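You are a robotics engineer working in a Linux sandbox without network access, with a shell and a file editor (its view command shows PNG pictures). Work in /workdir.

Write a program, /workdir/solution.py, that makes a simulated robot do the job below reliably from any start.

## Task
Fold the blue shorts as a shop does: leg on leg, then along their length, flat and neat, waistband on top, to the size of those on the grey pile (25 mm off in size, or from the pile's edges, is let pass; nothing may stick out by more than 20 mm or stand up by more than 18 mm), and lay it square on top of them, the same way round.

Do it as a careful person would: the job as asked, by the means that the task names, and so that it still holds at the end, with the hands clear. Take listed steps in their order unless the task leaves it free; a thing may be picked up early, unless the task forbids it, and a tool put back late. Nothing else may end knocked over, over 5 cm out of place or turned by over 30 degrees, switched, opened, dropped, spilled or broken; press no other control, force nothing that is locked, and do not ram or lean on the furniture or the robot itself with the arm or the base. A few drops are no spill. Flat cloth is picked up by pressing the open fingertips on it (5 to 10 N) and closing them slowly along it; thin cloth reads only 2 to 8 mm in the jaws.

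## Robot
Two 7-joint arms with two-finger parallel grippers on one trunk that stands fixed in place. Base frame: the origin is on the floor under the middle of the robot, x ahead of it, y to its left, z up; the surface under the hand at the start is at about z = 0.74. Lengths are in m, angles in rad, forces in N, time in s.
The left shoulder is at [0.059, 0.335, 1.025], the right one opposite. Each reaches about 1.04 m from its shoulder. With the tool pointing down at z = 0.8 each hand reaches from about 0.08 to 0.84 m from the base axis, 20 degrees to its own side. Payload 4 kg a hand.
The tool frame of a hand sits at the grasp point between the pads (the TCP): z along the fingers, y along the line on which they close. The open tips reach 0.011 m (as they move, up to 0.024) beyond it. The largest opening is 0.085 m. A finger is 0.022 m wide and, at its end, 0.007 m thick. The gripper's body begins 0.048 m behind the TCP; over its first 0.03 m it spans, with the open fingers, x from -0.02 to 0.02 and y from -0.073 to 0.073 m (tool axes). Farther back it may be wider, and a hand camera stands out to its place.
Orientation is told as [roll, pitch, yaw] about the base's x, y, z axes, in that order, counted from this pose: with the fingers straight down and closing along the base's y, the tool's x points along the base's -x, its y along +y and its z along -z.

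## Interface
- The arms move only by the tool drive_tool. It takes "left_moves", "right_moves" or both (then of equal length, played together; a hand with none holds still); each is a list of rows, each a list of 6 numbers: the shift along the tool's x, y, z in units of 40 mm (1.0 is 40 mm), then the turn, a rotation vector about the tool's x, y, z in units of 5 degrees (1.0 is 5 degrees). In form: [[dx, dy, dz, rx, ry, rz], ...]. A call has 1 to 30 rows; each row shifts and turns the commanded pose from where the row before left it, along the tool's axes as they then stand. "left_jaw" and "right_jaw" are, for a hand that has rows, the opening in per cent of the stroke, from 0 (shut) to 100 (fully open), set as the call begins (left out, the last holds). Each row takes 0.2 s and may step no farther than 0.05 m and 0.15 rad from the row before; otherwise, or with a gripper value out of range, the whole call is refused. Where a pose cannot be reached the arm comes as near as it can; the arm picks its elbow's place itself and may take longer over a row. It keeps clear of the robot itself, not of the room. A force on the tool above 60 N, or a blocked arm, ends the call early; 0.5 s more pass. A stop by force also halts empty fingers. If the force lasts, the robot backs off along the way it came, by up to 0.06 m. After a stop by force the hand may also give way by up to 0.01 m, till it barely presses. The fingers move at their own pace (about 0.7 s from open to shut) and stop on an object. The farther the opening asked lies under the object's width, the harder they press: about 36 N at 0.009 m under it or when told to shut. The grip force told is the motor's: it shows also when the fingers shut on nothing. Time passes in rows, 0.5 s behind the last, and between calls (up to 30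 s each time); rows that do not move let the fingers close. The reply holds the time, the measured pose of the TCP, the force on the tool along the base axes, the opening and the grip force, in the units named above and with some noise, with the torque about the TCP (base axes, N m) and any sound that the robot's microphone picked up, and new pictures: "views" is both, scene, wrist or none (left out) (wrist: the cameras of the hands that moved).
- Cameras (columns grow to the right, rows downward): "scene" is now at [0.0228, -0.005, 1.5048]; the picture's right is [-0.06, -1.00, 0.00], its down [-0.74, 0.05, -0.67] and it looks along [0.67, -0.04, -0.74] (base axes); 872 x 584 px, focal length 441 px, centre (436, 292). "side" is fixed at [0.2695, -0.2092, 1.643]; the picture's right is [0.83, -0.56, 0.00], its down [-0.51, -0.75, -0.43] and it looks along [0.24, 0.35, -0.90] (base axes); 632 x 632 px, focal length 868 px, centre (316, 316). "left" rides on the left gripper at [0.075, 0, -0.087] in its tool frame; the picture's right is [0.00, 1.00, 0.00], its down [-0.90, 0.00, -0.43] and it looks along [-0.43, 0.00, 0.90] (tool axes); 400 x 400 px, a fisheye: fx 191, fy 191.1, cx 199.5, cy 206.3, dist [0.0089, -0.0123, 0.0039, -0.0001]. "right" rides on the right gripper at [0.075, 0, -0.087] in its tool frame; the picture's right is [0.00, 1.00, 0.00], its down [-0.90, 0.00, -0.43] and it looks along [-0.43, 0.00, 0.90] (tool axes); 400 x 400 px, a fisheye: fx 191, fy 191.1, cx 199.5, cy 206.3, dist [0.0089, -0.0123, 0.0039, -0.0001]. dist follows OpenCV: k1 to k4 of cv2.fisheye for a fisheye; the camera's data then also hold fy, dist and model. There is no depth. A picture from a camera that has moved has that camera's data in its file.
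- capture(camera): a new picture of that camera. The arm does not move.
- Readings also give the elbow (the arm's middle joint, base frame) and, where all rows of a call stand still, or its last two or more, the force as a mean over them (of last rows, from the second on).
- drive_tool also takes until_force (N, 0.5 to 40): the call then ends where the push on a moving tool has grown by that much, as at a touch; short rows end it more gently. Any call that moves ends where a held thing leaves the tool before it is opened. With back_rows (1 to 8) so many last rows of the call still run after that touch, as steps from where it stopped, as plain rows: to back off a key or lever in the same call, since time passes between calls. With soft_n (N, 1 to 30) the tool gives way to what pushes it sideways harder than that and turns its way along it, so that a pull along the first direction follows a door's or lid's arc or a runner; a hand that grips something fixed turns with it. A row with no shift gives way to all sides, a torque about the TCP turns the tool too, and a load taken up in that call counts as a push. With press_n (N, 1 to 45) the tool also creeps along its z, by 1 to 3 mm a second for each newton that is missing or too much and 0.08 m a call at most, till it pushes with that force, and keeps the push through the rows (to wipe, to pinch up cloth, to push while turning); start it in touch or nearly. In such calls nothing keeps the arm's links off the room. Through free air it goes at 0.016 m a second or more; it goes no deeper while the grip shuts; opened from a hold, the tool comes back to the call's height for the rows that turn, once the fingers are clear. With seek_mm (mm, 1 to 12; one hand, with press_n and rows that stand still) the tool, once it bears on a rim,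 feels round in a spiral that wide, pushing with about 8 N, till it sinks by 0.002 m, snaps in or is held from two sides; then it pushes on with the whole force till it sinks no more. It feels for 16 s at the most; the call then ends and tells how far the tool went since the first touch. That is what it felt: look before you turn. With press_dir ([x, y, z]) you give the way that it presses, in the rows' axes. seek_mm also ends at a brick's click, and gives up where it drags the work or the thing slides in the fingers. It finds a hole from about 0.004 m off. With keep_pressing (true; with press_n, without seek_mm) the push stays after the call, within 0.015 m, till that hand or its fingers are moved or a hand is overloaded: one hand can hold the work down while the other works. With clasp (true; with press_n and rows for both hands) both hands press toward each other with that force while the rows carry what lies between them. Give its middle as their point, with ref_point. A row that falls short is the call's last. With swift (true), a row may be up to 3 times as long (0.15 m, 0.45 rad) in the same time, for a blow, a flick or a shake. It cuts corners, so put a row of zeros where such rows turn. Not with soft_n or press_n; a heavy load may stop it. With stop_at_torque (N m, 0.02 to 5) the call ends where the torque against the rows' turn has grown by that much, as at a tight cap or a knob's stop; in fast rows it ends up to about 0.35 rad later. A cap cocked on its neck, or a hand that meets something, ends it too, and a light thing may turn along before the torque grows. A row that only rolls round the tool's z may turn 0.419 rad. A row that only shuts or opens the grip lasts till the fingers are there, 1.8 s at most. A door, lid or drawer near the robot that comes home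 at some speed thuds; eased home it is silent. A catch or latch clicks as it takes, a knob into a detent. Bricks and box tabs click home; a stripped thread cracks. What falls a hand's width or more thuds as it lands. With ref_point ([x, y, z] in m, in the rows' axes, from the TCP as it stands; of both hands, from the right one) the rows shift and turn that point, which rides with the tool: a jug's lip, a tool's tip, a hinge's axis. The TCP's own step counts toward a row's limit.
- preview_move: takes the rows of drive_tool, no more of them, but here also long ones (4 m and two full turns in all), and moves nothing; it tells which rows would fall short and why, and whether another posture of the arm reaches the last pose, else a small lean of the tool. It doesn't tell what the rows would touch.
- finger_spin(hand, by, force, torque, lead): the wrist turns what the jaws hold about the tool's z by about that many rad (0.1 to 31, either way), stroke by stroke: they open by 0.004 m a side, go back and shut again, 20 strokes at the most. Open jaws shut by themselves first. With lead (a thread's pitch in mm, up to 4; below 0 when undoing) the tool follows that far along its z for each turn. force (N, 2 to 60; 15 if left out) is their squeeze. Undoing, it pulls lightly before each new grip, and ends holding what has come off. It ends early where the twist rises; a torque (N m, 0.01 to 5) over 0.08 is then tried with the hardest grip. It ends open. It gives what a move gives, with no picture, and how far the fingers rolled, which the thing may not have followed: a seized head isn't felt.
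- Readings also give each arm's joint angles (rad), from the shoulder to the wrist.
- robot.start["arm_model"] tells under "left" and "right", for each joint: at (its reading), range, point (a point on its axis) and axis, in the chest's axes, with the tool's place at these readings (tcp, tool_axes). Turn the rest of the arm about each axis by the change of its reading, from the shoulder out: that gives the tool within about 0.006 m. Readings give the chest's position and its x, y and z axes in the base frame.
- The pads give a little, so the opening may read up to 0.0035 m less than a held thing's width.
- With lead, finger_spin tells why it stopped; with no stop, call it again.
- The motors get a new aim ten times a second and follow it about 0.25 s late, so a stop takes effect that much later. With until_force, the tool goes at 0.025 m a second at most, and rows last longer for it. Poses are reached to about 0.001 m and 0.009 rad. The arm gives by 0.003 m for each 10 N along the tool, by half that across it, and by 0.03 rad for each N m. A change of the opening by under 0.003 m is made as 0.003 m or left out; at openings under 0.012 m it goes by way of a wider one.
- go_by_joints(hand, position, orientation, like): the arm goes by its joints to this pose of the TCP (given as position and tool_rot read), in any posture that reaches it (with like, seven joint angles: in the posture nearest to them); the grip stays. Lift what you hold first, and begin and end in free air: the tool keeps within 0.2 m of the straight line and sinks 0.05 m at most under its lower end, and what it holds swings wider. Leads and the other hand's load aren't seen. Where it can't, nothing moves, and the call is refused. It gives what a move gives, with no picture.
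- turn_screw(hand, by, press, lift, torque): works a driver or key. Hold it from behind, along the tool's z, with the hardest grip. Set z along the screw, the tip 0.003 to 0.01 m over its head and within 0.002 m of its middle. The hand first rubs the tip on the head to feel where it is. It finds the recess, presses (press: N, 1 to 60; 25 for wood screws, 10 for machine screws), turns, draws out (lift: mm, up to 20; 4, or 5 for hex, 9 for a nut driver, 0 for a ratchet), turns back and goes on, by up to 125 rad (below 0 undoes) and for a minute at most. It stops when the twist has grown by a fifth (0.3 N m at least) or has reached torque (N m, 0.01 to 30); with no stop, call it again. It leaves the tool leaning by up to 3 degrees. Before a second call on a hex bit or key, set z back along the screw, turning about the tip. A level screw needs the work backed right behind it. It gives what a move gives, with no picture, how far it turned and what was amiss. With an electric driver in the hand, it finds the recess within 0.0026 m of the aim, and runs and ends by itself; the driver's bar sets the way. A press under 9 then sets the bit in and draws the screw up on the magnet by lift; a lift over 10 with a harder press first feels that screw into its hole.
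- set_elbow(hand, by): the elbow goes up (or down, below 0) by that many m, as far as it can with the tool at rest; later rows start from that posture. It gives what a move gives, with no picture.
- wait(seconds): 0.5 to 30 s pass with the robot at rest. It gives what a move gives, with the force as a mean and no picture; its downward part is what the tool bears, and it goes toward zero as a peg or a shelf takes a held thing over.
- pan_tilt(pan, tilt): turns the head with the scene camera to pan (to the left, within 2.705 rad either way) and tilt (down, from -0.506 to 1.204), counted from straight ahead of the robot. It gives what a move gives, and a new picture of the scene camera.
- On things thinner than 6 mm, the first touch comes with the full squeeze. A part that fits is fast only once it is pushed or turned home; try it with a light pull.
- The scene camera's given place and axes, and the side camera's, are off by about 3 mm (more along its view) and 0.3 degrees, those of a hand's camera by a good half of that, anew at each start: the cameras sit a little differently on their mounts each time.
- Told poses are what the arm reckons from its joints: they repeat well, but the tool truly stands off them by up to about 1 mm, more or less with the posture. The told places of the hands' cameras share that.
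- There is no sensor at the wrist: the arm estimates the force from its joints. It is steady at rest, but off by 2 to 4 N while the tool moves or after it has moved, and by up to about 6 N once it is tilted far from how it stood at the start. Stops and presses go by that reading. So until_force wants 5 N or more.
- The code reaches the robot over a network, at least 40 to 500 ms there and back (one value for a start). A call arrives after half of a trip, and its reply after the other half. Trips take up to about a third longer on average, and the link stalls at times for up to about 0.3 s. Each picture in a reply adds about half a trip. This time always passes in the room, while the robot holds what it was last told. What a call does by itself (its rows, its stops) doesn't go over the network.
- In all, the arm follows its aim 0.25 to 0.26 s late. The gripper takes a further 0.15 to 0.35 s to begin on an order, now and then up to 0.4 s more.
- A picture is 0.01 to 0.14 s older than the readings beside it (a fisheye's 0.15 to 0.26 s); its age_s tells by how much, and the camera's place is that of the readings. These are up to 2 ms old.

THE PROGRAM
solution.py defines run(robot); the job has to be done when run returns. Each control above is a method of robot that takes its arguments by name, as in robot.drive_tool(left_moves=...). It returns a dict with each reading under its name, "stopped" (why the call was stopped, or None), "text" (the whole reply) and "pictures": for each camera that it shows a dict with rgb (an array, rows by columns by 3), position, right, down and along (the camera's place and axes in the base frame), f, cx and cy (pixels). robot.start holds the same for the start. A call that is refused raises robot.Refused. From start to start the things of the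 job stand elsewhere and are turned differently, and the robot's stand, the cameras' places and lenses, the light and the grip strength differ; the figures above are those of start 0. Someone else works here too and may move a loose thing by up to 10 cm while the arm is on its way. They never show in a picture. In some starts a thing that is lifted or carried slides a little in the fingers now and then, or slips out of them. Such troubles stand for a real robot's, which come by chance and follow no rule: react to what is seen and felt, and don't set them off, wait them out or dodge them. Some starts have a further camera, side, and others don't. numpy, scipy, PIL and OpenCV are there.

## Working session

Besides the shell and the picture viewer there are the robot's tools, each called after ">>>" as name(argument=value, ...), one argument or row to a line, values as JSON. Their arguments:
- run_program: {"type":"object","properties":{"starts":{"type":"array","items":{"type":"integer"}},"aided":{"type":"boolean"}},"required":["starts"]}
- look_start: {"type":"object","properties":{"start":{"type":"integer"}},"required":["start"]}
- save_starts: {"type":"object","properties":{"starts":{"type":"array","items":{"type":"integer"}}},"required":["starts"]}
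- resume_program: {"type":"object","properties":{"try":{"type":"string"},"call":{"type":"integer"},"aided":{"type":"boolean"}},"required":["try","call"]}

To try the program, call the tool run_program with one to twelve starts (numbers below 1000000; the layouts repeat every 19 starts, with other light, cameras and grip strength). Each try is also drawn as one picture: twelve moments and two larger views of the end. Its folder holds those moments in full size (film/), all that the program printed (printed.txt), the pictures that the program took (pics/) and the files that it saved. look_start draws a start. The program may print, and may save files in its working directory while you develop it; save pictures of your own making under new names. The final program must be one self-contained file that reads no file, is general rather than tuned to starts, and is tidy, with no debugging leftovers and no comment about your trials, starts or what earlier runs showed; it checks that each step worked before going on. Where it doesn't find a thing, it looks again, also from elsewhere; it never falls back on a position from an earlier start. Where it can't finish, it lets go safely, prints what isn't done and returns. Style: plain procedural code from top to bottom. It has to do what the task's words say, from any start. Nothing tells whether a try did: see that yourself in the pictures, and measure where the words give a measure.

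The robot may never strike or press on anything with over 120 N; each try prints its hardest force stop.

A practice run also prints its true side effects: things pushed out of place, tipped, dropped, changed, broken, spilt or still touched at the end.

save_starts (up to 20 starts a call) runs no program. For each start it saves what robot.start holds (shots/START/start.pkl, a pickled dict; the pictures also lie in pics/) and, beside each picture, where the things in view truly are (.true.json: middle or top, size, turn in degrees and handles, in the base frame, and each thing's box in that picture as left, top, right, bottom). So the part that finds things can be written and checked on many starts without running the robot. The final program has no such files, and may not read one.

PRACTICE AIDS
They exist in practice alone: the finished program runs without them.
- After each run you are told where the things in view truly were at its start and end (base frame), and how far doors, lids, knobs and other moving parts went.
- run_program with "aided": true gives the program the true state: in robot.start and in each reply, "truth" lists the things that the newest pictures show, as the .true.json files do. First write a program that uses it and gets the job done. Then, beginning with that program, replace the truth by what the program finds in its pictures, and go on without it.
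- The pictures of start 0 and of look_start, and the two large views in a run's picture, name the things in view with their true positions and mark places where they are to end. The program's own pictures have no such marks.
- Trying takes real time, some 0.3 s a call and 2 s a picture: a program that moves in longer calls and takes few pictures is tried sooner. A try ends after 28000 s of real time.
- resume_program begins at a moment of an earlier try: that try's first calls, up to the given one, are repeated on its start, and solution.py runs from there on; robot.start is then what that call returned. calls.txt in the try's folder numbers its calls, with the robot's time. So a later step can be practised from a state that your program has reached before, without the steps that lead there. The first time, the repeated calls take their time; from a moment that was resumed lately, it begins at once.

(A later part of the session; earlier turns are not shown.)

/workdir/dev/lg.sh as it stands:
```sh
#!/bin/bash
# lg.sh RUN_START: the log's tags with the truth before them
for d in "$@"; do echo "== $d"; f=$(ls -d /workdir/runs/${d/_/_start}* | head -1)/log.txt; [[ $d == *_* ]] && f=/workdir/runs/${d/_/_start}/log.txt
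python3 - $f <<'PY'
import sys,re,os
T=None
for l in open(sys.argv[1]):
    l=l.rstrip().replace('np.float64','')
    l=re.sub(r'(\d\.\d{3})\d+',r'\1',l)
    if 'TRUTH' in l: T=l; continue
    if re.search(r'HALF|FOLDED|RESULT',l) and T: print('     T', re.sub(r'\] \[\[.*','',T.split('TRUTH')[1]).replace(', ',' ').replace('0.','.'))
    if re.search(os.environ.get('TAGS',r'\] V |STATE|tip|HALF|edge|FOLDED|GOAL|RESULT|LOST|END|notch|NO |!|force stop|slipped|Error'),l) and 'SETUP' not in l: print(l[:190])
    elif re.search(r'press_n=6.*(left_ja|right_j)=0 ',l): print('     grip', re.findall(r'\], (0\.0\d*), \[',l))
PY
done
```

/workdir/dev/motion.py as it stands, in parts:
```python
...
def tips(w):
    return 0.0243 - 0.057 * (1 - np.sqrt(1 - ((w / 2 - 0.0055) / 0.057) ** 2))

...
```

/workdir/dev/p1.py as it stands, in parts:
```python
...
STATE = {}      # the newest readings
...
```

```bash
cd /workdir; cat > dev/t_col2.py <<'E'
import cv2,numpy as np,glob,sys
for d in sorted(glob.glob('runs/027_*')):
  out=[]
  for cam in ('scene','left','right'):
    A=[]
    for f in sorted(glob.glob(d+'/pics/*%s.png'%cam)):
        im=cv2.imread(f)[...,::-1]; g=cv2.GaussianBlur(im,(0,0),.8).astype(np.float32)[::2,::2]
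        v=g[...,1]; w=np.median(g[v>=np.percentile(v,85)],axis=0)
        b=g*w.mean()/w
        r=(b[...,2]-b[...,0])/(b[...,2]+b[...,0]+12); m=r>.14
        q=(b[...,2]-b[...,1])/(b[...,2]+b[...,1]+12)
        A.append([(w[2]-w[0])/(w[2]+w[0]),(w[2]-w[1])/(w[2]+w[1]),np.median(r[m]) if m.sum()>300 else np.nan,np.median(q[m]) if m.sum()>300 else np.nan,m.mean()])
    A=np.array(A)
    print(d[5:],cam[0],len(A),'ref',np.percentile(A[:,0],[0,50,100]).round(2),'refG',np.percentile(A[:,1],[0,50,100]).round(2),'sh',np.nanpercentile(A[:,2],[0,50,100]).round(2),'shG',np.nanpercentile(A[:,3],[0,50,100]).round(2),'fill',A[:,4].max().round(2))
E
python3 dev/t_col2.py 2>/dev/null
```

```text
027_start39 s 17 ref [-0.02 -0.02 -0.02] refG [-0.02 -0.02 -0.02] sh [0.24 0.26 0.26] shG [0.14 0.15 0.15] fill 0.04
027_start39 l 11 ref [-0.07 -0.05 -0.04] refG [-0.05 -0.03 -0.03] sh [0.25 0.27 0.27] shG [0.15 0.15 0.16] fill 0.25
027_start39 r 11 ref [-0.06 -0.06 -0.05] refG [-0.05 -0.05 -0.04] sh [0.23 0.26 0.28] shG [0.14 0.15 0.16] fill 0.24
027_start41 s 18 ref [-0.03 -0.03 -0.02] refG [-0.03 -0.03 -0.02] sh [0.23 0.24 0.25] shG [0.13 0.14 0.14] fill 0.05
027_start41 l 13 ref [-0.07 -0.04 -0.03] refG [-0.04 -0.03 -0.02] sh [0.24 0.25 0.27] shG [0.14 0.14 0.16] fill 0.21
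027_start41 r 10 ref [-0.08 -0.06 -0.01] refG [-0.05 -0.04 -0.01] sh [0.2  0.25 0.26] shG [0.11 0.14 0.15] fill 0.21
027_start43 s 17 ref [-0.05 -0.04 -0.03] refG [-0.03 -0.03 -0.02] sh [0.24 0.24 0.25] shG [0.13 0.13 0.14] fill 0.04
027_start43 l 12 ref [-0.06 -0.04 -0.03] refG [-0.04 -0.03 -0.03] sh [0.23 0.25 0.25] shG [0.13 0.14 0.14] fill 0.27
027_start43 r 11 ref [-0.02 -0.01 -0.01] refG [-0.03 -0.02 -0.01] sh [0.22 0.25 0.27] shG [0.12 0.14 0.15] fill 0.26
027_start48 s 8 ref [-0.15 -0.15 -0.14] refG [-0.07 -0.07 -0.07] sh [0.24 0.24 0.25] shG [0.14 0.14 0.14] fill 0.02
027_start48 l 1 ref [-0.04 -0.04 -0.04] refG [-0.03 -0.03 -0.03] sh [0.25 0.25 0.25] shG [0.14 0.14 0.14] fill 0.03
027_start48 r 1 ref [-0.05 -0.05 -0.05] refG [-0.03 -0.03 -0.03] sh [0.25 0.25 0.25] shG [0.14 0.14 0.14] fill 0.03
027_start49 s 19 ref [-0.06 -0.05 -0.05] refG [-0.04 -0.03 -0.03] sh [0.16 0.23 0.25] shG [0.09 0.13 0.14] fill 0.08
027_start49 l 12 ref [-0.08 -0.07 -0.06] refG [-0.04 -0.04 -0.03] sh [0.25 0.26 0.28] shG [0.15 0.15 0.17] fill 0.26
027_start49 r 13 ref [-0.08 -0.07 -0.06] refG [-0.05 -0.04 -0.03] sh [0.23 0.26 0.28] shG [0.14 0.15 0.16] fill 0.26
027_start50 s 18 ref [-0.06 -0.05 -0.04] refG [-0.04 -0.03 -0.03] sh [0.18 0.21 0.25] shG [0.01 0.11 0.14] fill 0.08
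027_start50 l 13 ref [-0.07 -0.06 -0.05] refG [-0.04 -0.04 -0.03] sh [0.24 0.26 0.27] shG [0.14 0.15 0.15] fill 0.2
027_start50 r 9 ref [-0.07 -0.06 -0.06] refG [-0.05 -0.04 -0.04] sh [0.25 0.26 0.26] shG [0.14 0.15 0.15] fill 0.26
027_start51 s 16 ref [-0.04 -0.03 -0.  ] refG [-0.03 -0.03 -0.  ] sh [0.23 0.25 0.26] shG [0.12 0.14 0.15] fill 0.06
027_start51 l 12 ref [-0.09 -0.08 -0.06] refG [-0.05 -0.04 -0.04] sh [0.23 0.25 0.26] shG [0.14 0.15 0.15] fill 0.27
027_start51 r 9 ref [-0.11 -0.1  -0.09] refG [-0.06 -0.06 -0.05] sh [0.24 0.25 0.26] shG [0.14 0.15 0.15] fill 0.22
027_start52 s 21 ref [-0.05 -0.04 -0.03] refG [-0.03 -0.02 -0.02] sh [0.23 0.24 0.25] shG [0.13 0.14 0.14] fill 0.06
027_start52 l 15 ref [-0.07 -0.04 -0.03] refG [-0.04 -0.03 -0.02] sh [0.22 0.25 0.26] shG [0.13 0.15 0.15] fill 0.26
027_start52 r 13 ref [-0.05 -0.04 -0.02] refG [-0.03 -0.02 -0.01] sh [0.23 0.26 0.27] shG [0.13 0.15 0.16] fill 0.25
027_start53 s 15 ref [-0.04 -0.03 -0.03] refG [-0.03 -0.03 -0.03] sh [0.23 0.24 0.25] shG [0.13 0.13 0.14] fill 0.04
027_start53 l 10 ref [-0.09 -0.06 -0.05] refG [-0.05 -0.03 -0.03] sh [0.24 0.25 0.26] shG [0.13 0.15 0.15] fill 0.25
027_start53 r 8 ref [-0.08 -0.07 -0.06] refG [-0.05 -0.04 -0.04] sh [0.23 0.25 0.27] shG [0.13 0.14 0.16] fill 0.26
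027_start54 s 19 ref [-0.06 -0.05 -0.02] refG [-0.06 -0.06 -0.03] sh [0.23 0.26 0.27] shG [0.12 0.15 0.16] fill 0.08
027_start54 l 12 ref [-0.07 -0.07 -0.05] refG [-0.06 -0.05 -0.04] sh [0.24 0.25 0.26] shG [0.14 0.14 0.15] fill 0.26
027_start54 r 10 ref [-0.06 -0.05 -0.04] refG [-0.05 -0.05 -0.04] sh [0.25 0.26 0.26] shG [0.14 0.15 0.15] fill 0.27
027_start55 s 15 ref [-0.02 -0.02 -0.01] refG [-0.02 -0.02 -0.01] sh [0.24 0.25 0.25] shG [0.14 0.14 0.15] fill 0.07
027_start55 l 11 ref [-0.08 -0.07 -0.06] refG [-0.05 -0.04 -0.03] sh [0.25 0.26 0.27] shG [0.14 0.15 0.16] fill 0.26
027_start55 r 10 ref [-0.05 -0.04 -0.03] refG [-0.04 -0.03 -0.02] sh [0.25 0.26 0.27] shG [0.14 0.15 0.16] fill 0.23
027_start56 s 18 ref [-0.09 -0.09 -0.06] refG [-0.06 -0.05 -0.03] sh [0.23 0.25 0.26] shG [0.12 0.15 0.15] fill 0.05
027_start56 l 13 ref [-0.1  -0.1  -0.09] refG [-0.06 -0.05 -0.05] sh [0.25 0.25 0.26] shG [0.14 0.15 0.15] fill 0.26
027_start56 r 12 ref [-0.06 -0.05 -0.05] refG [-0.05 -0.04 -0.04] sh [0.25 0.25 0.26] shG [0.14 0.15 0.15] fill 0.24
```

```bash
cd /workdir; TAGS='STATE|HALF|FOLDED|RESULT' dev/lg.sh 027_39 027_49 027_52 027_53 | cut -c1-170; grep TRUTH runs/027_start53/log.txt | cut -c1-250 | tail -12; ls runs/027_start53; cat runs/027_start53/pics/$(ls runs/027_start53/pics | grep true | tail -1)
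```

```text
== 027_39
[6| 18.5|  34] STATE 0 0 0.05 [0.371, -0.107, -0.334] 0.403 0.387
[35| 91.9| 695] STATE 2 0 0.1 [0.718, 0.089, 3.188] 0.544 0.36
[47|119.8| 894] STATE 1 0 0.118 [0.609, -0.027, 2.925] 0.466 0.51
[59|149.1|1171] STATE 0 0 0.086 [0.681, 0.048, 3.097] 0.482 0.507
[78|195.3|1547] STATE 2 0 0.163 [0.768, 0.074, 3.041] 0.999 0.403
[89|222.2|1727] STATE 0 1 0.222 [0.405, 0.089, 0.014] 0.997 0.341
     T  .771 .47 [[.873 -.212 .759] [.843 -.22 .741] [.4 -.085 .741] [.415 -.09 .763]] [.41 .077 .758
[99|246.5|1859] HALF [0.419, 0.079, -0.001] 0.992 0.113 [[-0.011, -0.301], [0.465, 0.003]]
     grip ['0.008', '0.008']
     T  .774 .31 [[.873 -.216 .759] [.843 -.22 .741] [.928 -.085 .769] [.972 -.094 .749]] [.953 .075 .763
[112|277.9|2170] FOLDED [0.834, -0.071, -0.019] 0.833 0.068 [0.267, 0.303]
     grip ['0.010', '0.008']
     T  .808 .3 [[.713 -.662 .793] [.689 -.672 .773] [.705 -.532 .808] [.739 -.526 .781]] [.674 -.374 .798
[128|320.6|2479] RESULT [0.004, 0.001] -0.003 0.901 0.068 [[0.004, 0.008], [-0.002, -0.004]]
== 027_49
[6| 20.8|  37] STATE 0 0 0.049 [0.434, -0.232, -0.339] 0.396 0.379
[45|123.6| 905] STATE 2 0 0.094 [0.655, 0.143, 3.288] 0.489 0.407
[58|153.0|1179] STATE 1 0 0.12 [0.617, 0.065, 3.596] 0.488 0.555
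[70|180.9|1397] STATE 0 0 0.077 [0.564, 0.127, 3.578] 0.471 0.578
[89|227.7|1765] STATE 2 0 0.166 [0.803, 0.134, 3.264] 0.997 0.267
[100|255.5|1974] STATE 0 1 0.219 [0.413, 0.093, 0.031] 0.997 0.364
     T  .771 .47 [[.872 -.207 .753] [.846 -.182 .742] [.411 -.093 .749] [.411 -.084 .765]] [.413 .081 .755
[110|284.4|2190] HALF [0.416, 0.084, 0.026] 0.981 0.111 [[-0.005, -0.302], [0.465, -0.001]]
     grip ['0.010', '0.007']
     T  .774 .31 [[.87 -.208 .753] [.846 -.182 .742] [.961 -.061 .762] [.975 -.057 .758]] [.943 .106 .766
[123|318.6|2420] FOLDED [0.844, -0.051, 0.038] 0.789 0.07 [0.277, 0.315]
     grip ['0.013', '0.011']
     T  .808 .3 [[.744 -.605 .779] [.719 -.577 .787] [.771 -.461 .795] [.787 -.451 .789]] [.727 -.299 .8
[144|375.7|2662] RESULT [0.003, 0.003] 0.021 0.866 0.069 [[0.005, 0.009], [0.001, 0.002]]
== 027_52
[6| 18.1|  39] STATE 0 0 0.05 [0.762, -0.154, 2.33] 0.408 0.451
[55|128.6|1063] STATE 2 0 0.102 [0.697, 0.172, 3.265] 0.455 0.519
[67|155.2|1326] STATE 1 0 0.124 [0.673, -0.009, 2.822] 0.595 0.522
[79|181.5|1547] STATE 0 0 0.09 [0.674, 0.067, 3.02] 0.509 0.504
[98|224.9|1879] STATE 2 0 0.177 [0.891, 0.143, 3.14] 0.977 0.327
[109|249.8|2065] STATE 0 1 0.227 [0.446, 0.145, -0.007] 0.99 0.373
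[121|278.2|2305] STATE 2 1 0.172 [0.841, 0.169, 3.209] 0.99 0.335
[133|308.3|2467] STATE 0 2 0.228 [0.435, 0.142, -0.004] 0.984 0.411
     T  .779 .48 [[.895 -.167 .741] [.856 -.146 .753] [.43 -.025 .774] [.443 -.037 .748]] [.425 .126 .744
[143|330.1|2571] HALF [0.436, 0.134, 0.004] 0.99 0.114 [[-0.006, -0.302], [0.468, 0.006]]
     grip ['0.006', '0.008']
     T  .777 .31 [[.893 -.163 .742] [.855 -.147 .756] [.985 -.052 .758] [.949 -.054 .764]] [.971 .098 .766
[156|359.2|2709] FOLDED [0.851, -0.032, -0.088] 0.858 0.072 [0.283, 0.301]
     grip ['0.011', '0.010']
     T  .812 .3 [[.812 -.563 .765] [.781 -.557 .792] [.826 -.424 .789] [.795 -.445 .798]] [.745 -.299 .797
[173|400.6|2899] RESULT [0.005, -0.005] 0.025 0.876 0.07 [[0.002, 0.008], [0.005, -0.01]]
== 027_53
[6| 17.8|  39] STATE 0 0 0.047 [0.654, 0.129, 3.273] 0.324 0.497
[55|118.2| 975] STATE 2 0 0.167 [0.713, 0.008, 2.878] 0.851 0.336
[66|140.5|1168] STATE 0 1 0.225 [0.394, 0.085, -0.026] 0.996 0.365
     T  .772 .5 [[.859 -.23 .741] [.846 -.24 .751] [.398 -.096 .76] [.401 -.089 .746]] [.394 .075 .755
[76|164.6|1330] HALF [0.401, 0.07, -0.022] 0.979 0.115 [[-0.006, -0.306], [0.463, 0.003]]
     grip ['0.009', '0.012']
     T  .778 .31 [[.856 -.231 .741] [.842 -.239 .75] [.949 -.119 .758] [.922 -.104 .767]] [.958 .056 .762
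[89|192.5|1563] FOLDED [0.822, -0.078, -0.105] 0.81 0.067 [0.263, 0.305]
     grip ['0.008', '0.008']
     T  .807 .31 [[.779 -.606 .764] [.759 -.62 .786] [.788 -.474 .791] [.759 -.474 .8]] [.702 -.317 .795
[105|227.0|1892] RESULT [0.006, -0.01] -0.001 0.912 0.07 [[0.006, -0.009], [0.001, -0.013]]
[56|121.1| 979]    TRUTH 0.779 0.71 [[0.479, -0.221, 0.741], [0.341, 0.403, 0.755], [0.759, 0.187, 0.748], [0.664, -0.163, 0.755]] [0.711, 0.008, 0.75] [[0.759, 0.187, 0.748], [0.344, 0.412, 0.748], [0.36, -0.202, 0.751], [0.664, -0.167, 0.746]]
[66|140.5|1167]    TRUTH 0.766 0.95 [[0.863, -0.225, 0.749], [0.867, 0.373, 0.749], [0.409, 0.258, 0.747], [0.397, -0.088, 0.748]] [0.396, 0.087, 0.743] [[0.869, 0.379, 0.759], [0.402, 0.265, 0.745], [0.392, -0.096, 0.747], [0.863, -0.225, 0.749]]
[67|140.5|1169]    TRUTH 0.766 0.95 [[0.863, -0.225, 0.749], [0.867, 0.373, 0.749], [0.409, 0.258, 0.747], [0.397, -0.088, 0.748]] [0.396, 0.087, 0.743] [[0.869, 0.379, 0.759], [0.402, 0.265, 0.745], [0.392, -0.096, 0.747], [0.863, -0.225, 0.749]]
[68|144.9|1175]    TRUTH 0.766 0.95 [[0.863, -0.225, 0.749], [0.867, 0.373, 0.749], [0.409, 0.258, 0.747], [0.397, -0.088, 0.748]] [0.396, 0.087, 0.743] [[0.869, 0.379, 0.759], [0.402, 0.265, 0.745], [0.392, -0.096, 0.747], [0.863, -0.225, 0.749]]
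[76|164.6|1329]    TRUTH 0.772 0.5 [[0.859, -0.23, 0.741], [0.846, -0.24, 0.751], [0.398, -0.096, 0.76], [0.401, -0.089, 0.746]] [0.394, 0.075, 0.755] [[0.393, 0.074, 0.745], [0.394, -0.1, 0.754], [0.848, -0.249, 0.759], [0.865, 0.036, 0.741]]
[77|168.2|1335]    TRUTH 0.772 0.5 [[0.859, -0.23, 0.741], [0.846, -0.24, 0.751], [0.398, -0.096, 0.76], [0.401, -0.089, 0.746]] [0.394, 0.075, 0.755] [[0.393, 0.074, 0.745], [0.394, -0.1, 0.754], [0.848, -0.249, 0.759], [0.865, 0.036, 0.741]]
[88|189.7|1559]    TRUTH 0.778 0.31 [[0.856, -0.231, 0.741], [0.842, -0.239, 0.75], [0.949, -0.119, 0.758], [0.922, -0.104, 0.767]] [0.958, 0.056, 0.762] [[0.709, 0.08, 0.75], [0.679, -0.196, 0.755], [0.842, -0.25, 0.757], [0.966, 0.053, 0.747]]
[89|192.5|1563]    TRUTH 0.778 0.31 [[0.856, -0.231, 0.741], [0.842, -0.239, 0.75], [0.949, -0.119, 0.758], [0.922, -0.104, 0.767]] [0.958, 0.056, 0.762] [[0.709, 0.08, 0.75], [0.679, -0.196, 0.755], [0.842, -0.25, 0.757], [0.966, 0.053, 0.747]]
[90|194.9|1567]    TRUTH 0.778 0.31 [[0.856, -0.231, 0.741], [0.842, -0.239, 0.75], [0.949, -0.119, 0.758], [0.922, -0.104, 0.767]] [0.958, 0.056, 0.762] [[0.709, 0.08, 0.75], [0.679, -0.196, 0.755], [0.842, -0.25, 0.757], [0.966, 0.053, 0.747]]
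[91|198.4|1573]    TRUTH 0.778 0.31 [[0.856, -0.231, 0.741], [0.842, -0.239, 0.75], [0.949, -0.119, 0.758], [0.922, -0.104, 0.767]] [0.958, 0.056, 0.762] [[0.709, 0.08, 0.75], [0.679, -0.196, 0.755], [0.842, -0.25, 0.757], [0.966, 0.053, 0.747]]
[104|225.2|1888]    TRUTH 0.807 0.31 [[0.779, -0.606, 0.764], [0.759, -0.62, 0.786], [0.788, -0.474, 0.791], [0.759, -0.474, 0.8]] [0.702, -0.317, 0.795] [[0.711, -0.317, 0.78], [0.486, -0.411, 0.793], [0.591, -0.664, 0.792], [0.77, -0.626, 0.784]]
[105|227.0|1891]    TRUTH 0.807 0.31 [[0.779, -0.606, 0.764], [0.759, -0.62, 0.786], [0.788, -0.474, 0.791], [0.759, -0.474, 0.8]] [0.702, -0.317, 0.795] [[0.711, -0.317, 0.78], [0.486, -0.411, 0.793], [0.591, -0.664, 0.792], [0.77, -0.626, 0.784]]
calls.txt
film
film.png
log.txt
pics
printed.txt
solution.pycat: runs/027_start53/pics/: Is a directory
```

```bash
cd /workdir; python3 dev/t_lays.py 024 027; cat dev/x3.py | head -60
```

```text
024_22 A 0.183 1.00 b0.31 err [3 2] grip [2.7, 2.7] -> 0.220 0.997 b0.34 ['x0.44 w0.212 f0.47 0.32'] 
024_23 A 0.170 0.98 b0.35 err [6 3] grip [3.2, 3.2] -> 0.225 0.997 b0.37 ['x0.48 w0.245 f0.29 0.29', 'x0.47 w0.249 f0.30 0.30'] 
024_25 A 0.161 0.99 b0.36 err [2 5] grip [2.0, 3.3] -> 0.221 0.998 b0.35 ['x0.47 w0.219 f0.30 0.29', 'x0.45 w0.245 f0.35 0.33'] 
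024_26 A 0.166 1.00 b0.32 err [4 5] grip [3.3, 2.6] -> 0.209 0.998 b0.32 ['x0.47 w0.166 f0.31 0.31'] 
024_27 A 0.183 0.98 b0.34 err [1 0] grip [2.7, 7.7] -> 0.225 0.989 b0.37 ['x0.47 w0.243 f0.29 0.30', 'x0.45 w0.228 f0.38 0.28'] 
024_28 A 0.169 1.00 b0.30 err [1 3] grip [2.8, 1.8] -> 0.217 0.991 b0.34 ['x0.46 w0.246 f0.26 0.32', 'x0.41 w0.245 f0.34 0.29'] 
024_29 A 0.163 0.92 b0.29 err [2 6] grip [4.4, 3.9] -> 0.205 0.935 b0.35 [] 
024_30 A 0.166 0.98 b0.28 err [2 4] grip [2.0, 2.9] -> 0.231 0.989 b0.35 ['x0.48 w0.242 f0.36 0.35', 'x0.47 w0.248 f0.33 0.32'] 
024_35 A 0.170 0.99 b0.34 err [5 4] grip [5.7, 2.7] -> 0.224 0.993 b0.39 ['x0.48 w0.235 f0.27 0.33', 'x0.47 w0.239 f0.26 0.33'] 
027_39 A 0.163 1.00 b0.40 err [2 7] grip [2.9, 2.9] -> 0.222 0.997 b0.34 ['x0.48 w0.223 f0.31 0.30', 'x0.46 w0.241 f0.32 0.31'] 
027_41 A 0.176 0.96 b0.41 err [ 4 24] grip [2.0, 2.9] -> 0.215 0.897 b0.47 [] 
027_43 A 0.162 1.00 b0.30 err [8 5] grip [2.7, 2.4] -> 0.217 0.995 b0.37 ['x0.48 w0.218 f0.23 0.31', 'x0.42 w0.234 f0.42 0.31'] 
027_43 A 0.165 0.98 b0.34 err [14  3] grip [3.6, 3.3] -> 0.222 0.997 b0.36 ['x0.48 w0.230 f0.23 0.30', 'x0.47 w0.243 f0.30 0.33'] 
027_49 A 0.166 1.00 b0.27 err [7 3] grip [2.9, 2.9] -> 0.219 0.997 b0.36 ['x0.48 w0.240 f0.25 0.28', 'x0.45 w0.224 f0.36 0.29'] 
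027_50 A 0.169 0.99 b0.28 err [3 5] grip [2.4, 2.4] -> 0.212 0.999 b0.35 ['x0.46 w0.233 f0.36 0.32', 'x0.45 w0.183 f0.39 0.32'] 
027_51 A 0.154 0.96 b0.34 err [4 6] grip [2.7, 2.7] -> 0.215 0.989 b0.35 ['x0.48 w0.233 f0.24 0.36', 'x0.45 w0.222 f0.39 0.43'] 
027_51 A 0.168 0.99 b0.29 err [10  7] grip [6.5, 2.7] -> 0.216 0.995 b0.38 ['x0.47 w0.246 f0.27 0.40', 'x0.41 w0.233 f0.38 0.32'] 
027_51 A 0.159 0.95 b0.35 err [5 3] grip [4.2, 2.7] -> 0.218 0.997 b0.42 ['x0.49 w0.244 f0.23 0.31', 'x0.39 w0.232 f0.39 0.31'] 
027_52 A 0.177 0.98 b0.33 err [5 3] grip [2.9, 2.9] -> 0.227 0.990 b0.37 ['x0.45 w0.227 f0.42 0.36', 'x0.49 w0.239 f0.18 0.29'] 
027_52 A 0.172 0.99 b0.34 err [9 9] grip [3.5, 2.9] -> 0.228 0.984 b0.41 ['x0.49 w0.231 f0.31 0.36', 'x0.47 w0.244 f0.32 0.29'] 
027_53 A 0.167 0.85 b0.34 err [2 1] grip [2.4, 2.8] -> 0.225 0.996 b0.36 ['x0.47 w0.246 f0.24 0.32', 'x0.48 w0.240 f0.32 0.36'] 
027_54 A 0.173 1.00 b0.35 err [7 4] grip [3.2, 2.4] -> 0.226 0.990 b0.39 ['x0.48 w0.230 f0.28 0.37', 'x0.49 w0.239 f0.16 0.30'] 
027_54 A 0.177 1.00 b0.38 err [21  8] grip [2.8, 2.4] -> 0.214 0.994 b0.42 ['x0.46 w0.189 f0.39 0.31', 'x0.46 w0.245 f0.22 0.31'] 
027_54 A 0.164 1.00 b0.42 err [24  7] grip [3.6, 2.8] -> 0.215 0.987 b0.45 ['x0.46 w0.192 f0.40 0.30', 'x0.44 w0.238 f0.41 0.30'] 
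027_55 A 0.184 0.99 b0.39 err [6 4] grip [2.5, 2.5] -> 0.219 0.966 b0.34 ['x0.45 w0.241 f0.25 0.29', 'x0.42 w0.219 f0.41 0.40'] 
027_55 A 0.163 0.95 b0.31 err [13  1] grip [2.8, 2.8] -> 0.225 0.990 b0.35 ['x0.46 w0.250 f0.30 0.32', 'x0.42 w0.226 f0.45 0.35'] 
027_55 A 0.160 0.88 b0.34 err [8 2] grip [2.8, 1.7] -> 0.211 0.994 b0.36 ['x0.46 w0.235 f0.33 0.31', 'x0.36 w0.247 f0.35 0.27'] 
027_55 A 0.151 0.79 b0.32 err [12  6] grip [3.1, 2.5] -> 0.215 0.991 b0.38 ['x0.46 w0.239 f0.38 0.30', 'x0.35 w0.237 f0.45 0.35'] 
027_56 A 0.127 0.87 b0.35 err [5 2] grip [2.7, 3.0] -> 0.215 0.999 b0.37 ['x0.45 w0.235 f0.28 0.27', 'x0.44 w0.232 f0.39 0.27'] 
027_56 A 0.162 1.00 b0.34 err [6 5] grip [3.0, 2.7] -> 0.218 0.998 b0.40 ['x0.47 w0.236 f0.36 0.28', 'x0.43 w0.238 f0.41 0.30'] 
027_56 A 0.163 1.00 b0.32 err [9 5] grip [3.4, 2.7] -> 0.220 0.997 b0.39 ['x0.47 w0.233 f0.38 0.31', 'x0.44 w0.235 f0.46 0.28'] 

def resumed(robot, room):
    note(robot.start)
    for h in HANDS:
        AIM[h] = measured(h, 0.)
    ROOM.update(room)
    import json
    Q = json.load(open('/workdir/dev/queue.json'))
    V.update(Q.pop(0))
    json.dump(Q, open('/workdir/dev/queue.json', 'w'))
    say('V', V)


def fold_x(robot):
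    mask = shorts_mask(head_view(robot))
    pose, _ = fit(mask, HIPS, ROOM['turn'], 20, 0.02)
    out, corner = {'left': 0.9, 'right': 0.75 * np.pi}, {'left': SEAM[-1], 'right': SEAM[0]}
    inset = dict(zip(HANDS, V.get('end', (0.02, 0.024))))
    at = {(h, s): corner_near(mask, placed(corner[h] * [1, s], pose), pose[2] + s * out[h]) for h in HANDS for s in (1, -1)}
    say('AT', pose, *[(k, np.round(v, 3).tolist()) for k, v in at.items()])
    closing = dict(zip(HANDS, V.get('closing', (out['left'], out['right']))))
    pinch_corners(robot, {h: (at[h, 1], pose[2] + out[h], pose[2] + closing[h]) for h in HANDS}, V.get('width', 0.04), V.get('inset', 0.012))
    start, yaw = {h: tip(h) for h in HANDS}, {h: AIM[h][5] for h in HANDS}
    ends = {h: at[h, -1] - inset[h] * heading(pose[2] - out[h]) for h in HANDS}
    ends['left'] = ends['right'] + unit(ends['left'] - ends['right']) * (np.linalg.norm(start['left'] - start['right']) - V.get('slack', 0.012))
    lean0 = AIM['right'][3:5].copy()

    def arc(h, s):
        radius = (ends[h] - start[h][:2]) / 2
        z = start[h][2] + (floor(ends[h]) + V.get('zend', 0.021) - start[h][2]) * s ** 0.3 + V.get('high', 0.75) * np.linalg.norm(radius) * np.sin(np.pi * s)
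        lean = (h == 'right') * (lean0 * (1 - s) + V.get('lean', 0.6) * s * heading(pose[2] + np.pi / 2))
        return [*(start[h][:2] + radius * (1 - np.cos(np.pi * s))), z], yaw[h] - 2 * (yaw[h] - pose[2]) * s, lean

    if V.get('pics'):
        move(robot, path(HANDS, arc, np.linspace(0.06, 0.5, 7)), speed=[0.15] + [0.24] * 6, views='both')
        move(robot, path(HANDS, arc, np.linspace(0.57, 1, 7)), speed=[0.24] * 5 + [0.15, 0.1], views='both')
    else:
        move(robot, path(HANDS, arc, np.linspace(0.06, 1, 14)), speed=[0.15] + [0.24] * 11 + [0.15, 0.1], views='scene')
    let_go(robot, HANDS, V.get('open', 0.04), brush={h: pose[2] - out[h] for h in HANDS} if V.get('brush') else None)
    return pose


def show(robot, pose, tag):
    reply = move(robot, {'left': [view_pose('left', placed([0.22, 0.1], pose))], 'right': [view_pose('right', placed([0.2, -0.3], pose))]}, speed=0.45, hold=1, views='both')
    say(tag)
    return reply


def smooth_x(robot, pose):
    q = edge_pose('left', [*placed([0.17, -0.06], pose), TABLE_Z + 0.008], pose[2], 0., 0.55, 0.07, give=0.1)
    lean = V.get('slean', 0.5) * heading(pose[2] + np.pi / 2)

    def stroke(x, d, z):
        y = -np.interp(x, *SEAM.T)
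        return hand_pose('right', [*placed([x, y + d], pose), TABLE_Z + z], pose[2] - np.pi / 2 * V.get('syaw', 0), lean)

    xs = V.get('xs', (0.39, 0.27, 0.15, 0.03))
    z = V.get('sz', 0.012)
    move(robot, {'left': [shifted(q, 0.06), shifted(q, 0.012), q], 'right': [stroke(xs[0], 0.08, 0.07)] * 3}, speed=[0.4, 0.2, 0.08], left_jaw=82, right_jaw=0)
    drive(robot, still(['left'], 2), press_n=5)
```

```bash
cd /workdir; TAGS='STATE|pinch| leg |tip|LOST' dev/lg.sh 027_55 027_56 027_51 | cut -c1-170; cat dev/wr.py
```

```text
== 027_55
[6| 20.1|  38] STATE 0 0 0.05 [0.434, 0.42, -0.41] 0.365 0.455
[7| 25.0|  43] pinch ('left', [0.358, 0.266], [0.354, 0.282])
[13| 40.0| 192] tip [0.499, 0.518] 0.322
[17| 50.9| 285] pinch ('left', [0.499, 0.518], [0.506, 0.496])
[23| 67.5| 442] tip [0.59, 0.26] 0.59
[24| 71.9| 471] pinch ('right', [0.59, 0.26], [0.585, 0.251])
[36|101.9| 681] STATE 2 0 0.184 [0.813, 0.392, 3.171] 0.987 0.394
[37|107.4| 688] pinch ('left', [0.819, 0.567], [0.805, 0.547]) ('right', [0.813, 0.226], [0.8, 0.206])
[48|135.9| 856] STATE 0 1 0.219 [0.389, 0.341, -0.037] 0.966 0.34
[48|135.9| 856] leg 1 [0.453, 0.298] [0.464, 0.057] 0.247 0.295
[48|135.9| 856] leg -1 [0.422, 0.273] [0.45, 0.054] 0.412 0.403
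[49|140.2| 861] pinch ('left', [0.853, 0.623], [0.849, 0.61]) ('right', [0.8, 0.053], [0.789, 0.037])
[60|166.5|1084] STATE 2 1 0.163 [0.71, 0.39, 3.178] 0.955 0.31
[61|171.7|1090] pinch ('left', [0.711, 0.571], [0.696, 0.558]) ('right', [0.717, 0.197], [0.717, 0.183])
[72|200.0|1292] STATE 0 2 0.225 [0.39, 0.339, 0.066] 0.99 0.346
[72|200.0|1292] leg 1 [0.46, 0.303] [0.468, 0.053] 0.3 0.321
[72|200.0|1292] leg -1 [0.422, 0.279] [0.464, 0.053] 0.451 0.346
[73|205.0|1299] pinch ('left', [0.829, 0.672], [0.823, 0.64]) ('right', [0.83, 0.088], [0.819, 0.071])
[85|233.9|1500] STATE 2 2 0.16 [0.699, 0.356, 3.101] 0.878 0.341
[86|238.6|1506] pinch ('left', [0.71, 0.546], [0.709, 0.537]) ('right', [0.69, 0.177], [0.69, 0.165])
[96|262.9|1748] STATE 0 3 0.211 [0.401, 0.341, 0.089] 0.994 0.358
[96|262.9|1748] leg 1 [0.457, 0.298] [0.467, 0.063] 0.331 0.313
[96|262.9|1748] leg -1 [0.364, 0.287] [0.452, 0.04] 0.346 0.274
[97|268.0|1755] pinch ('left', [0.829, 0.679], [0.828, 0.651]) ('right', [0.789, 0.087], [0.766, 0.069])
[109|296.4|1975] STATE 2 3 0.151 [0.68, 0.356, 3.043] 0.794 0.323
[110|301.6|1983] pinch ('left', [0.701, 0.53], [0.694, 0.522]) ('right', [0.664, 0.167], [0.66, 0.155])
[121|328.4|2185] STATE 0 4 0.215 [0.394, 0.329, 0.078] 0.991 0.383
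[121|328.4|2185] leg 1 [0.458, 0.298] [0.471, 0.059] 0.375 0.304
[121|328.4|2185] leg -1 [0.35, 0.283] [0.452, 0.046] 0.446 0.348
[122|333.5|2192] pinch ('left', [0.826, 0.662], [0.821, 0.633]) ('right', [0.764, 0.074], [0.755, 0.056])
== 027_56
[6| 17.1|  33] STATE 0 0 0.047 [0.447, -0.171, -0.161] 0.391 0.377
[7| 21.5|  40] pinch ('left', [0.452, -0.176], [0.432, -0.159])
[13| 34.7| 225] tip [0.568, 0.075] 0.356
[17| 40.2| 264] pinch ('left', [0.568, 0.075], [0.563, 0.076])
[23| 57.1| 431] tip [0.566, -0.157] 0.587
[24| 59.4| 453] pinch ('right', [0.566, -0.157], [0.558, -0.162])
[35| 79.5| 633] STATE 2 0 0.09 [0.713, 0.028, 3.007] 0.527 0.513
[36| 83.4| 638] pinch ('left', [0.405, 0.396], [0.396, 0.389]) ('right', [0.737, -0.1], [0.732, -0.111])
[47|102.9| 818] STATE 1 0 0.113 [0.613, -0.04, 2.807] 0.585 0.498
[48|105.6| 822] pinch ('left', [0.386, 0.397], [0.385, 0.401]) ('right', [0.685, -0.171], [0.688, -0.177])
[59|129.4|1044] STATE 0 0 0.088 [0.642, 0.017, 3.015] 0.518 0.511
[60|131.4|1048] pinch ('left', [0.38, 0.378], [0.341, 0.389])
[66|145.6|1227] tip [0.627, -0.133] 0.569
[67|149.5|1256] pinch ('right', [0.627, -0.133], [0.628, -0.137])
[78|171.0|1453] STATE 2 0 0.127 [0.71, 0.003, 2.731] 0.868 0.351
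[79|174.7|1458] pinch ('left', [0.79, 0.169], [0.782, 0.166]) ('right', [0.633, -0.156], [0.626, -0.16])
[89|194.4|1616] STATE 0 1 0.215 [0.41, 0.097, -0.018] 0.999 0.368
[89|194.4|1616] leg 1 [0.452, 0.3] [0.46, 0.065] 0.277 0.267
[89|194.4|1616] leg -1 [0.436, 0.298] [0.454, 0.066] 0.392 0.267
[90|197.6|1622] pinch ('left', [0.867, 0.389], [0.871, 0.392]) ('right', [0.84, -0.209], [0.836, -0.214])
[101|217.9|1795] STATE 2 1 0.162 [0.781, 0.092, 3.144] 0.997 0.345
[102|221.0|1799] pinch ('left', [0.784, 0.277], [0.781, 0.276]) ('right', [0.774, -0.092], [0.777, -0.097])
[112|240.7|1960] STATE 0 2 0.218 [0.403, 0.098, 0.029] 0.998 0.395
[112|240.7|1960] leg 1 [0.468, 0.29] [0.464, 0.054] 0.36 0.275
[112|240.7|1960] leg -1 [0.435, 0.299] [0.458, 0.061] 0.406 0.299
[113|244.4|1966] pinch ('left', [0.862, 0.402], [0.854, 0.399]) ('right', [0.847, -0.188], [0.838, -0.195])
[124|263.9|2150] STATE 2 2 0.163 [0.783, 0.092, 3.129] 0.997 0.323
[125|267.0|2156] pinch ('left', [0.785, 0.272], [0.78, 0.272]) ('right', [0.782, -0.089], [0.773, -0.096])
[135|288.1|2330] STATE 0 3 0.22 [0.4, 0.095, 0.027] 0.997 0.39
[135|288.1|2330] leg 1 [0.47, 0.283] [0.462, 0.05] 0.38 0.309
[135|288.1|2330] leg -1 [0.441, 0.291] [0.463, 0.056] 0.456 0.275
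[136|291.6|2336] pinch ('left', [0.863, 0.39], [0.849, 0.387]) ('right', [0.848, -0.185], [0.835, -0.196])
[148|319.3|2507] STATE 2 3 0.163 [0.787, 0.093, 3.12] 0.996 0.351
[149|322.4|2512] pinch ('left', [0.792, 0.273], [0.787, 0.273]) ('right', [0.778, -0.084], [0.779, -0.091])
== 027_51
[6| 19.0|  40] STATE 0 0 0.049 [0.564, 0.136, 0.609] 0.373 0.397
[7| 22.6|  46] pinch ('left', [0.456, 0.268], [0.448, 0.3])
[13| 36.8| 229] tip [0.471, 0.521] 0.3
[17| 44.9| 300] pinch ('left', [0.471, 0.521], [0.495, 0.516])
[23| 62.8| 511] tip [0.63, 0.433] 0.406
[27| 71.7| 576] pinch ('left', [0.63, 0.433], [0.628, 0.435])
[33| 87.4| 741] tip [0.532, 0.415] 0.405
[37| 94.3| 793] pinch ('left', [0.532, 0.415], [0.559, 0.386])
[43|107.7| 910] tip [0.599, 0.361] 0.468
[44|111.9| 937] pinch ('right', [0.599, 0.361], [0.601, 0.362])
[56|139.3|1194] STATE 2 0 0.124 [0.362, 0.331, -0.04] 0.478 0.55
[57|143.1|1199] pinch ('left', [0.379, 0.688], [0.359, 0.679]) ('right', [0.655, 0.149], [0.635, 0.147])
[69|173.9|1437] STATE 1 0 0.154 [0.702, 0.453, 3.387] 0.957 0.341
[70|177.9|1443] pinch ('left', [0.663, 0.628], [0.652, 0.63]) ('right', [0.747, 0.287], [0.724, 0.282])
[80|199.8|1615] STATE 0 1 0.215 [0.396, 0.314, 0.008] 0.989 0.35
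[80|199.8|1615] leg 1 [0.476, 0.286] [0.453, 0.053] 0.245 0.36
[80|199.8|1615] leg -1 [0.451, 0.259] [0.44, 0.037] 0.391 0.433
[81|203.6|1621] pinch ('left', [0.87, 0.603], [0.855, 0.606]) ('right', [0.849, 0.059], [0.851, 0.069])
[93|230.2|1799] STATE 2 1 0.168 [0.748, 0.343, 3.1] 0.99 0.287
[94|234.2|1804] pinch ('left', [0.76, 0.529], [0.747, 0.535]) ('right', [0.748, 0.168], [0.731, 0.167])
[105|261.2|1985] STATE 0 2 0.216 [0.402, 0.323, 0.027] 0.995 0.379
[105|261.2|1985] leg 1 [0.475, 0.293] [0.442, 0.047] 0.267 0.402
[105|261.2|1985] leg -1 [0.407, 0.276] [0.456, 0.043] 0.375 0.323
[106|265.0|1991] pinch ('left', [0.87, 0.628], [0.858, 0.63]) ('right', [0.816, 0.057], [0.779, 0.046])
[118|295.9|2239] STATE 2 2 0.159 [0.722, 0.33, 3.037] 0.949 0.348
[119|299.8|2245] pinch ('left', [0.741, 0.51], [0.732, 0.517]) ('right', [0.705, 0.154], [0.694, 0.153])
[129|321.2|2392] STATE 0 3 0.218 [0.402, 0.322, 0.046] 0.997 0.417
[129|321.2|2392] leg 1 [0.488, 0.292] [0.466, 0.048] 0.233 0.307
[129|321.2|2392] leg -1 [0.393, 0.269] [0.456, 0.037] 0.392 0.307
[130|325.0|2397] pinch ('left', [0.876, 0.637], [0.854, 0.632]) ('right', [0.807, 0.072], [0.788, 0.066])
"""wr.py RUN_START:CALL:CAM ...: the middle of wrist pictures"""
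import sys,os,glob,numpy as np,cv2
sys.path.insert(0,'/workdir/dev')
from stage import *
ims=[]; px=int(os.environ.get('PX',340))
for a in sys.argv[1:]:
    r,n,cam=a.split(':'); d='runs/'+r.replace('_','_start'); L,ev=events(d); cam={'l':'left','r':'right'}[cam]
    k=max(k for k in ev if k<=int(n) and os.path.exists('%s/pics/%03d_%s.png'%(d,ev[k],cam)))
    im=cv2.imread('%s/pics/%03d_%s.png'%(d,ev[k],cam))[90:290,100:300]
    im=cv2.resize(im,(px,px),interpolation=cv2.INTER_CUBIC); im=np.clip(im*(170/np.percentile(im[...,0],60)),0,255).astype(np.uint8)
    cv2.putText(im,'%s %d %s'%(r,k,cam[0]),(4,16),0,.5,(0,0,255),1); ims.append(im)
cv2.imwrite('dev/v.png',tile(ims,int(os.environ.get('COLS',5))))
```

```bash
cd /workdir; PX=330 COLS=5 python3 dev/wr.py 027_55:24:r 027_55:49:r 027_55:73:r 027_55:97:r 027_55:122:r 027_56:67:r 027_56:90:r 027_56:113:r 027_56:136:r 027_56:136:l 027_51:57:r 027_51:81:r 027_51:106:r 027_51:130:r 027_51:130:l
```

```text
(no output)
```

View /workdir/dev/v.png

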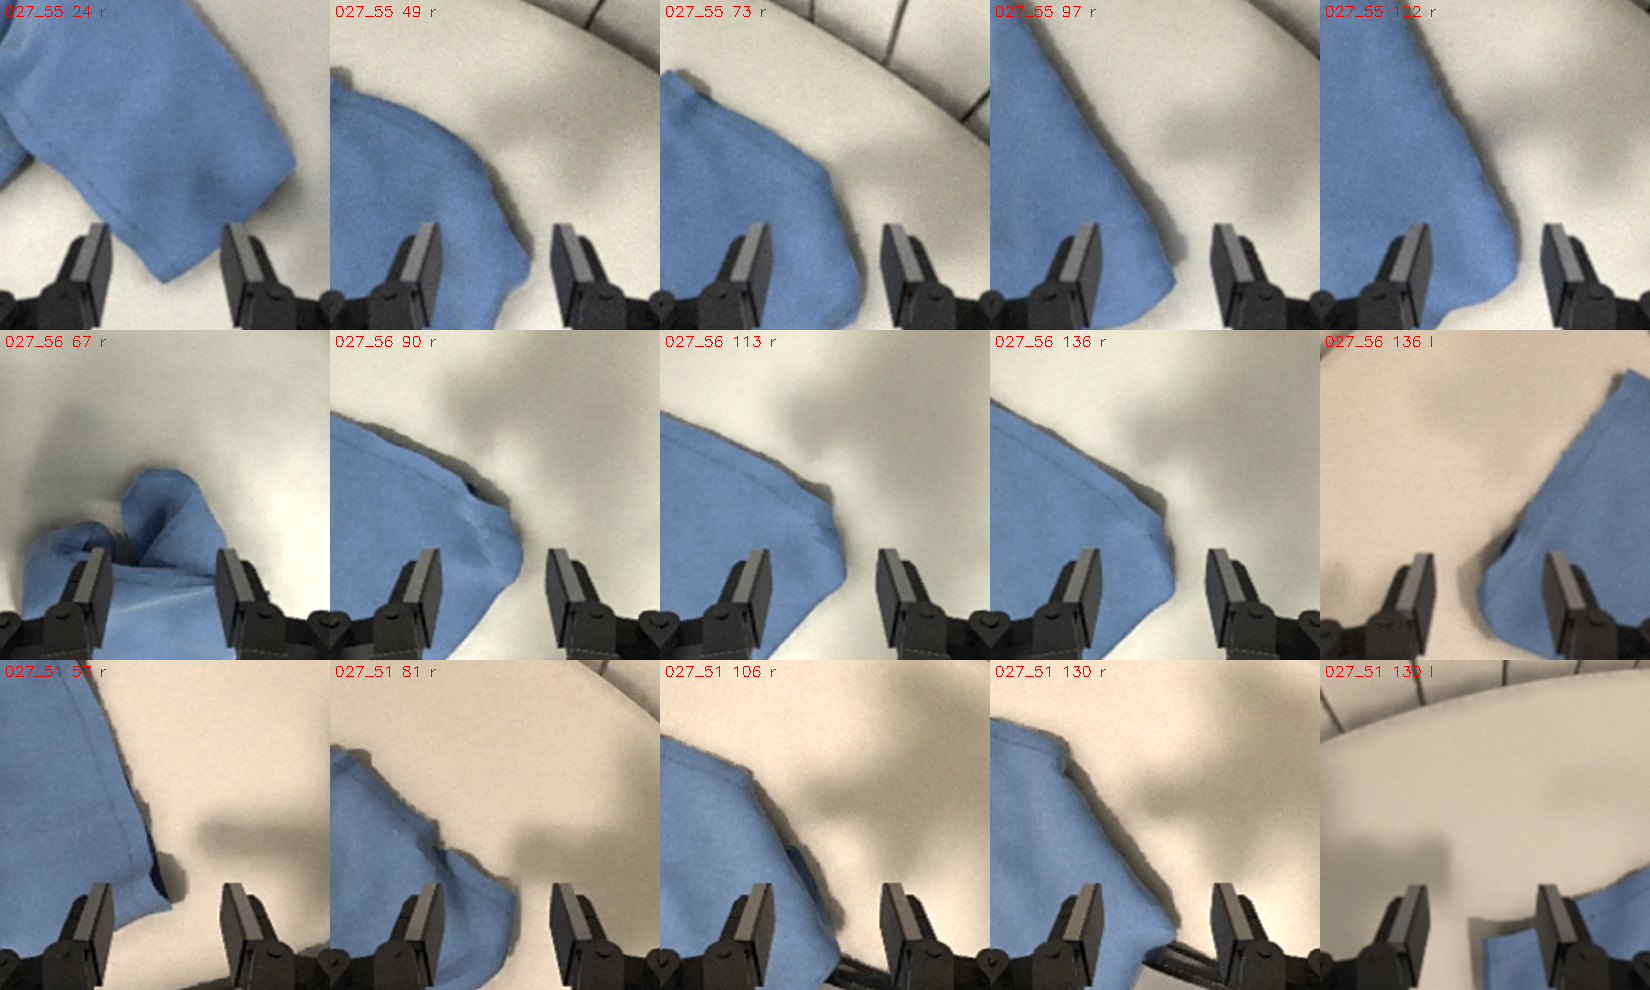

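```bash
cd /workdir; cat > dev/t_ops.py <<'E'
import re,sys,glob,ast,numpy as np
for d in sorted(sum([glob.glob('/workdir/runs/%s_start*'%r) for r in sys.argv[1:]],[])):
    out=[]; tips=[]
    for l in open(d+'/log.txt'):
        m=re.search(r'\] tip \[.*\] ([\d.]+)',l)
        if m: tips.append(m.group(1)[1:4])
        if 'LOST' in l: tips.append('L')
        m=re.search(r'\|\s*([\d.]+)\|.*STATE (\d) (\d+) ([\d.]+) (\[.*\]) ([\d.]+) ([\d.]+)',l)
        if m:
            p=ast.literal_eval(m.group(5)); a=float(m.group(4)); c=float(m.group(6))
            k='F' if a>.19 and np.cos(p[2])>0 and c>.8 else 'A' if c>.6 and c+4*a>1.2 and np.cos(p[2])<0 else 'h' if c>.6 and c+4*a>1.2 else '.'
            out.append('%s %s%d/%d'%('d('+' '.join(tips)+')' if tips else '-',k,a*1000,c*100)); tips=[]; t=m.group(1)
        for tag in ('HALF','FOLDED','RESULT','END'):
            if '] '+tag in l: out.append(tag[0:3]+'@'+l.split('|')[1].strip().split('.')[0])
    print(d[14:].replace('start',''),' '.join(out))
E
python3 dev/t_ops.py 020 021 022 023 024 026 027
```

```text
020_16 HAL@181
021_16 HAL@182
022_16 HAL@183 FOL@210 RES@270
023_16 HAL@182
024_19 - .48/40 d(.27 .31 .44 L) .78/51 d(.50 .55) A168/96 - .131/46 - A139/89 - .124/45 END@334
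024_22 - .50/40 d(.31 .52) .128/59 - .86/54 - .118/67 d(.57) A183/99 - F220/99 - F212/99 - F218/99 END@281
024_23 - .48/41 d(.27 .56) .144/49 - A170/98 - F225/99 HAL@199 FOL@235 RES@274
024_25 - .48/39 d(.28 .34 .57) .139/50 - A162/99 d(L) A161/99 - F221/99 d(L L L) F221/99 d(L) F221/99 d(L) F221/98 END@277
024_26 - .48/40 d(.35 .54) A156/72 - .137/47 - A166/99 - F209/99 - F199/80 - .129/51 - A151/88 END@266
024_27 - .49/40 d(.32 .59) A183/98 - F225/98 - F224/99 HAL@173 FOL@206 RES@239
024_28 - .49/36 d(.32 .54) .137/50 - A169/99 - F217/99 HAL@164 FOL@208 RES@243
024_29 - .50/39 d(.35 .52) .74/63 d(.44 .51) A163/91 - F205/93 - .143/54 - A158/99 END@291
024_30 - .51/40 d(.28 .30 .43 .53) .147/49 - A166/98 - F231/98 HAL@201 FOL@229 RES@301
024_32 - .49/37 d(.30 .62) A179/86 - .137/45 - A152/77 - .125/45 - .90/46 - .107/47 END@299
024_35 - .48/42 d(.3 .43 .61) A170/99 - F224/99 HAL@180 FOL@236 RES@304
024_37 END@18
026_10 
026_11 
026_12 
026_16 
026_3 
027_39 - .50/40 d(.35 .57) .100/54 - .118/46 - .86/48 d(.55) A163/99 - F222/99 HAL@246 FOL@277 RES@320
027_41 - .50/40 d(.32 .46 .63) A176/95 - F215/89 - A167/96 - .139/47 - .92/51 - .119/44 d(.51 .51) A164/88 - .137/50 END@348
027_43 - .52/40 d(L) .51/36 d(.48 .53) .136/49 - A162/99 - F217/99 - A165/97 - F222/99 HAL@219 FOL@245 RES@282
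027_48 END@25
027_49 - .49/39 d(.29 .48 .48) .94/48 - .120/48 - .77/47 d(.56) A166/99 - F219/99 HAL@284 FOL@318 RES@375
027_50 - .50/39 d(.36 L) .71/42 d(.49 .55) .124/45 - A146/65 - .123/46 d(.52 .53) .131/48 - A169/99 - F212/99 - A162/99 END@347
027_51 - .49/37 d(.3 .40 .40 .46) .124/47 - A154/95 - F215/98 - A168/99 - F216/99 - A159/94 - F218/99 END@344
027_52 - .50/40 d(.28 .33 .40 .46) .102/45 - .124/59 - .90/50 d(.56) A177/97 - F227/99 - A172/99 - F228/98 HAL@330 FOL@359 RES@400
027_53 - .47/32 d(.29 .33 .42 .56) A167/85 - F225/99 HAL@164 FOL@192 RES@227
027_54 - .49/42 d(.27 .24 .60) A173/99 - F226/99 d(L L) .158/52 d(.56) A177/99 - F214/99 - A164/99 - F215/98 - A162/99 END@335
027_55 - .50/36 d(.32 .59) A184/98 - F219/96 - A163/95 - F225/99 - A160/87 - F211/99 - A151/79 - F215/99 END@355
027_56 - .47/39 d(.35 .58) .90/52 - .113/58 - .88/51 d(.56) A127/86 - F215/99 - A162/99 - F218/99 - A163/99 - F220/99 - A163/99 END@338
```

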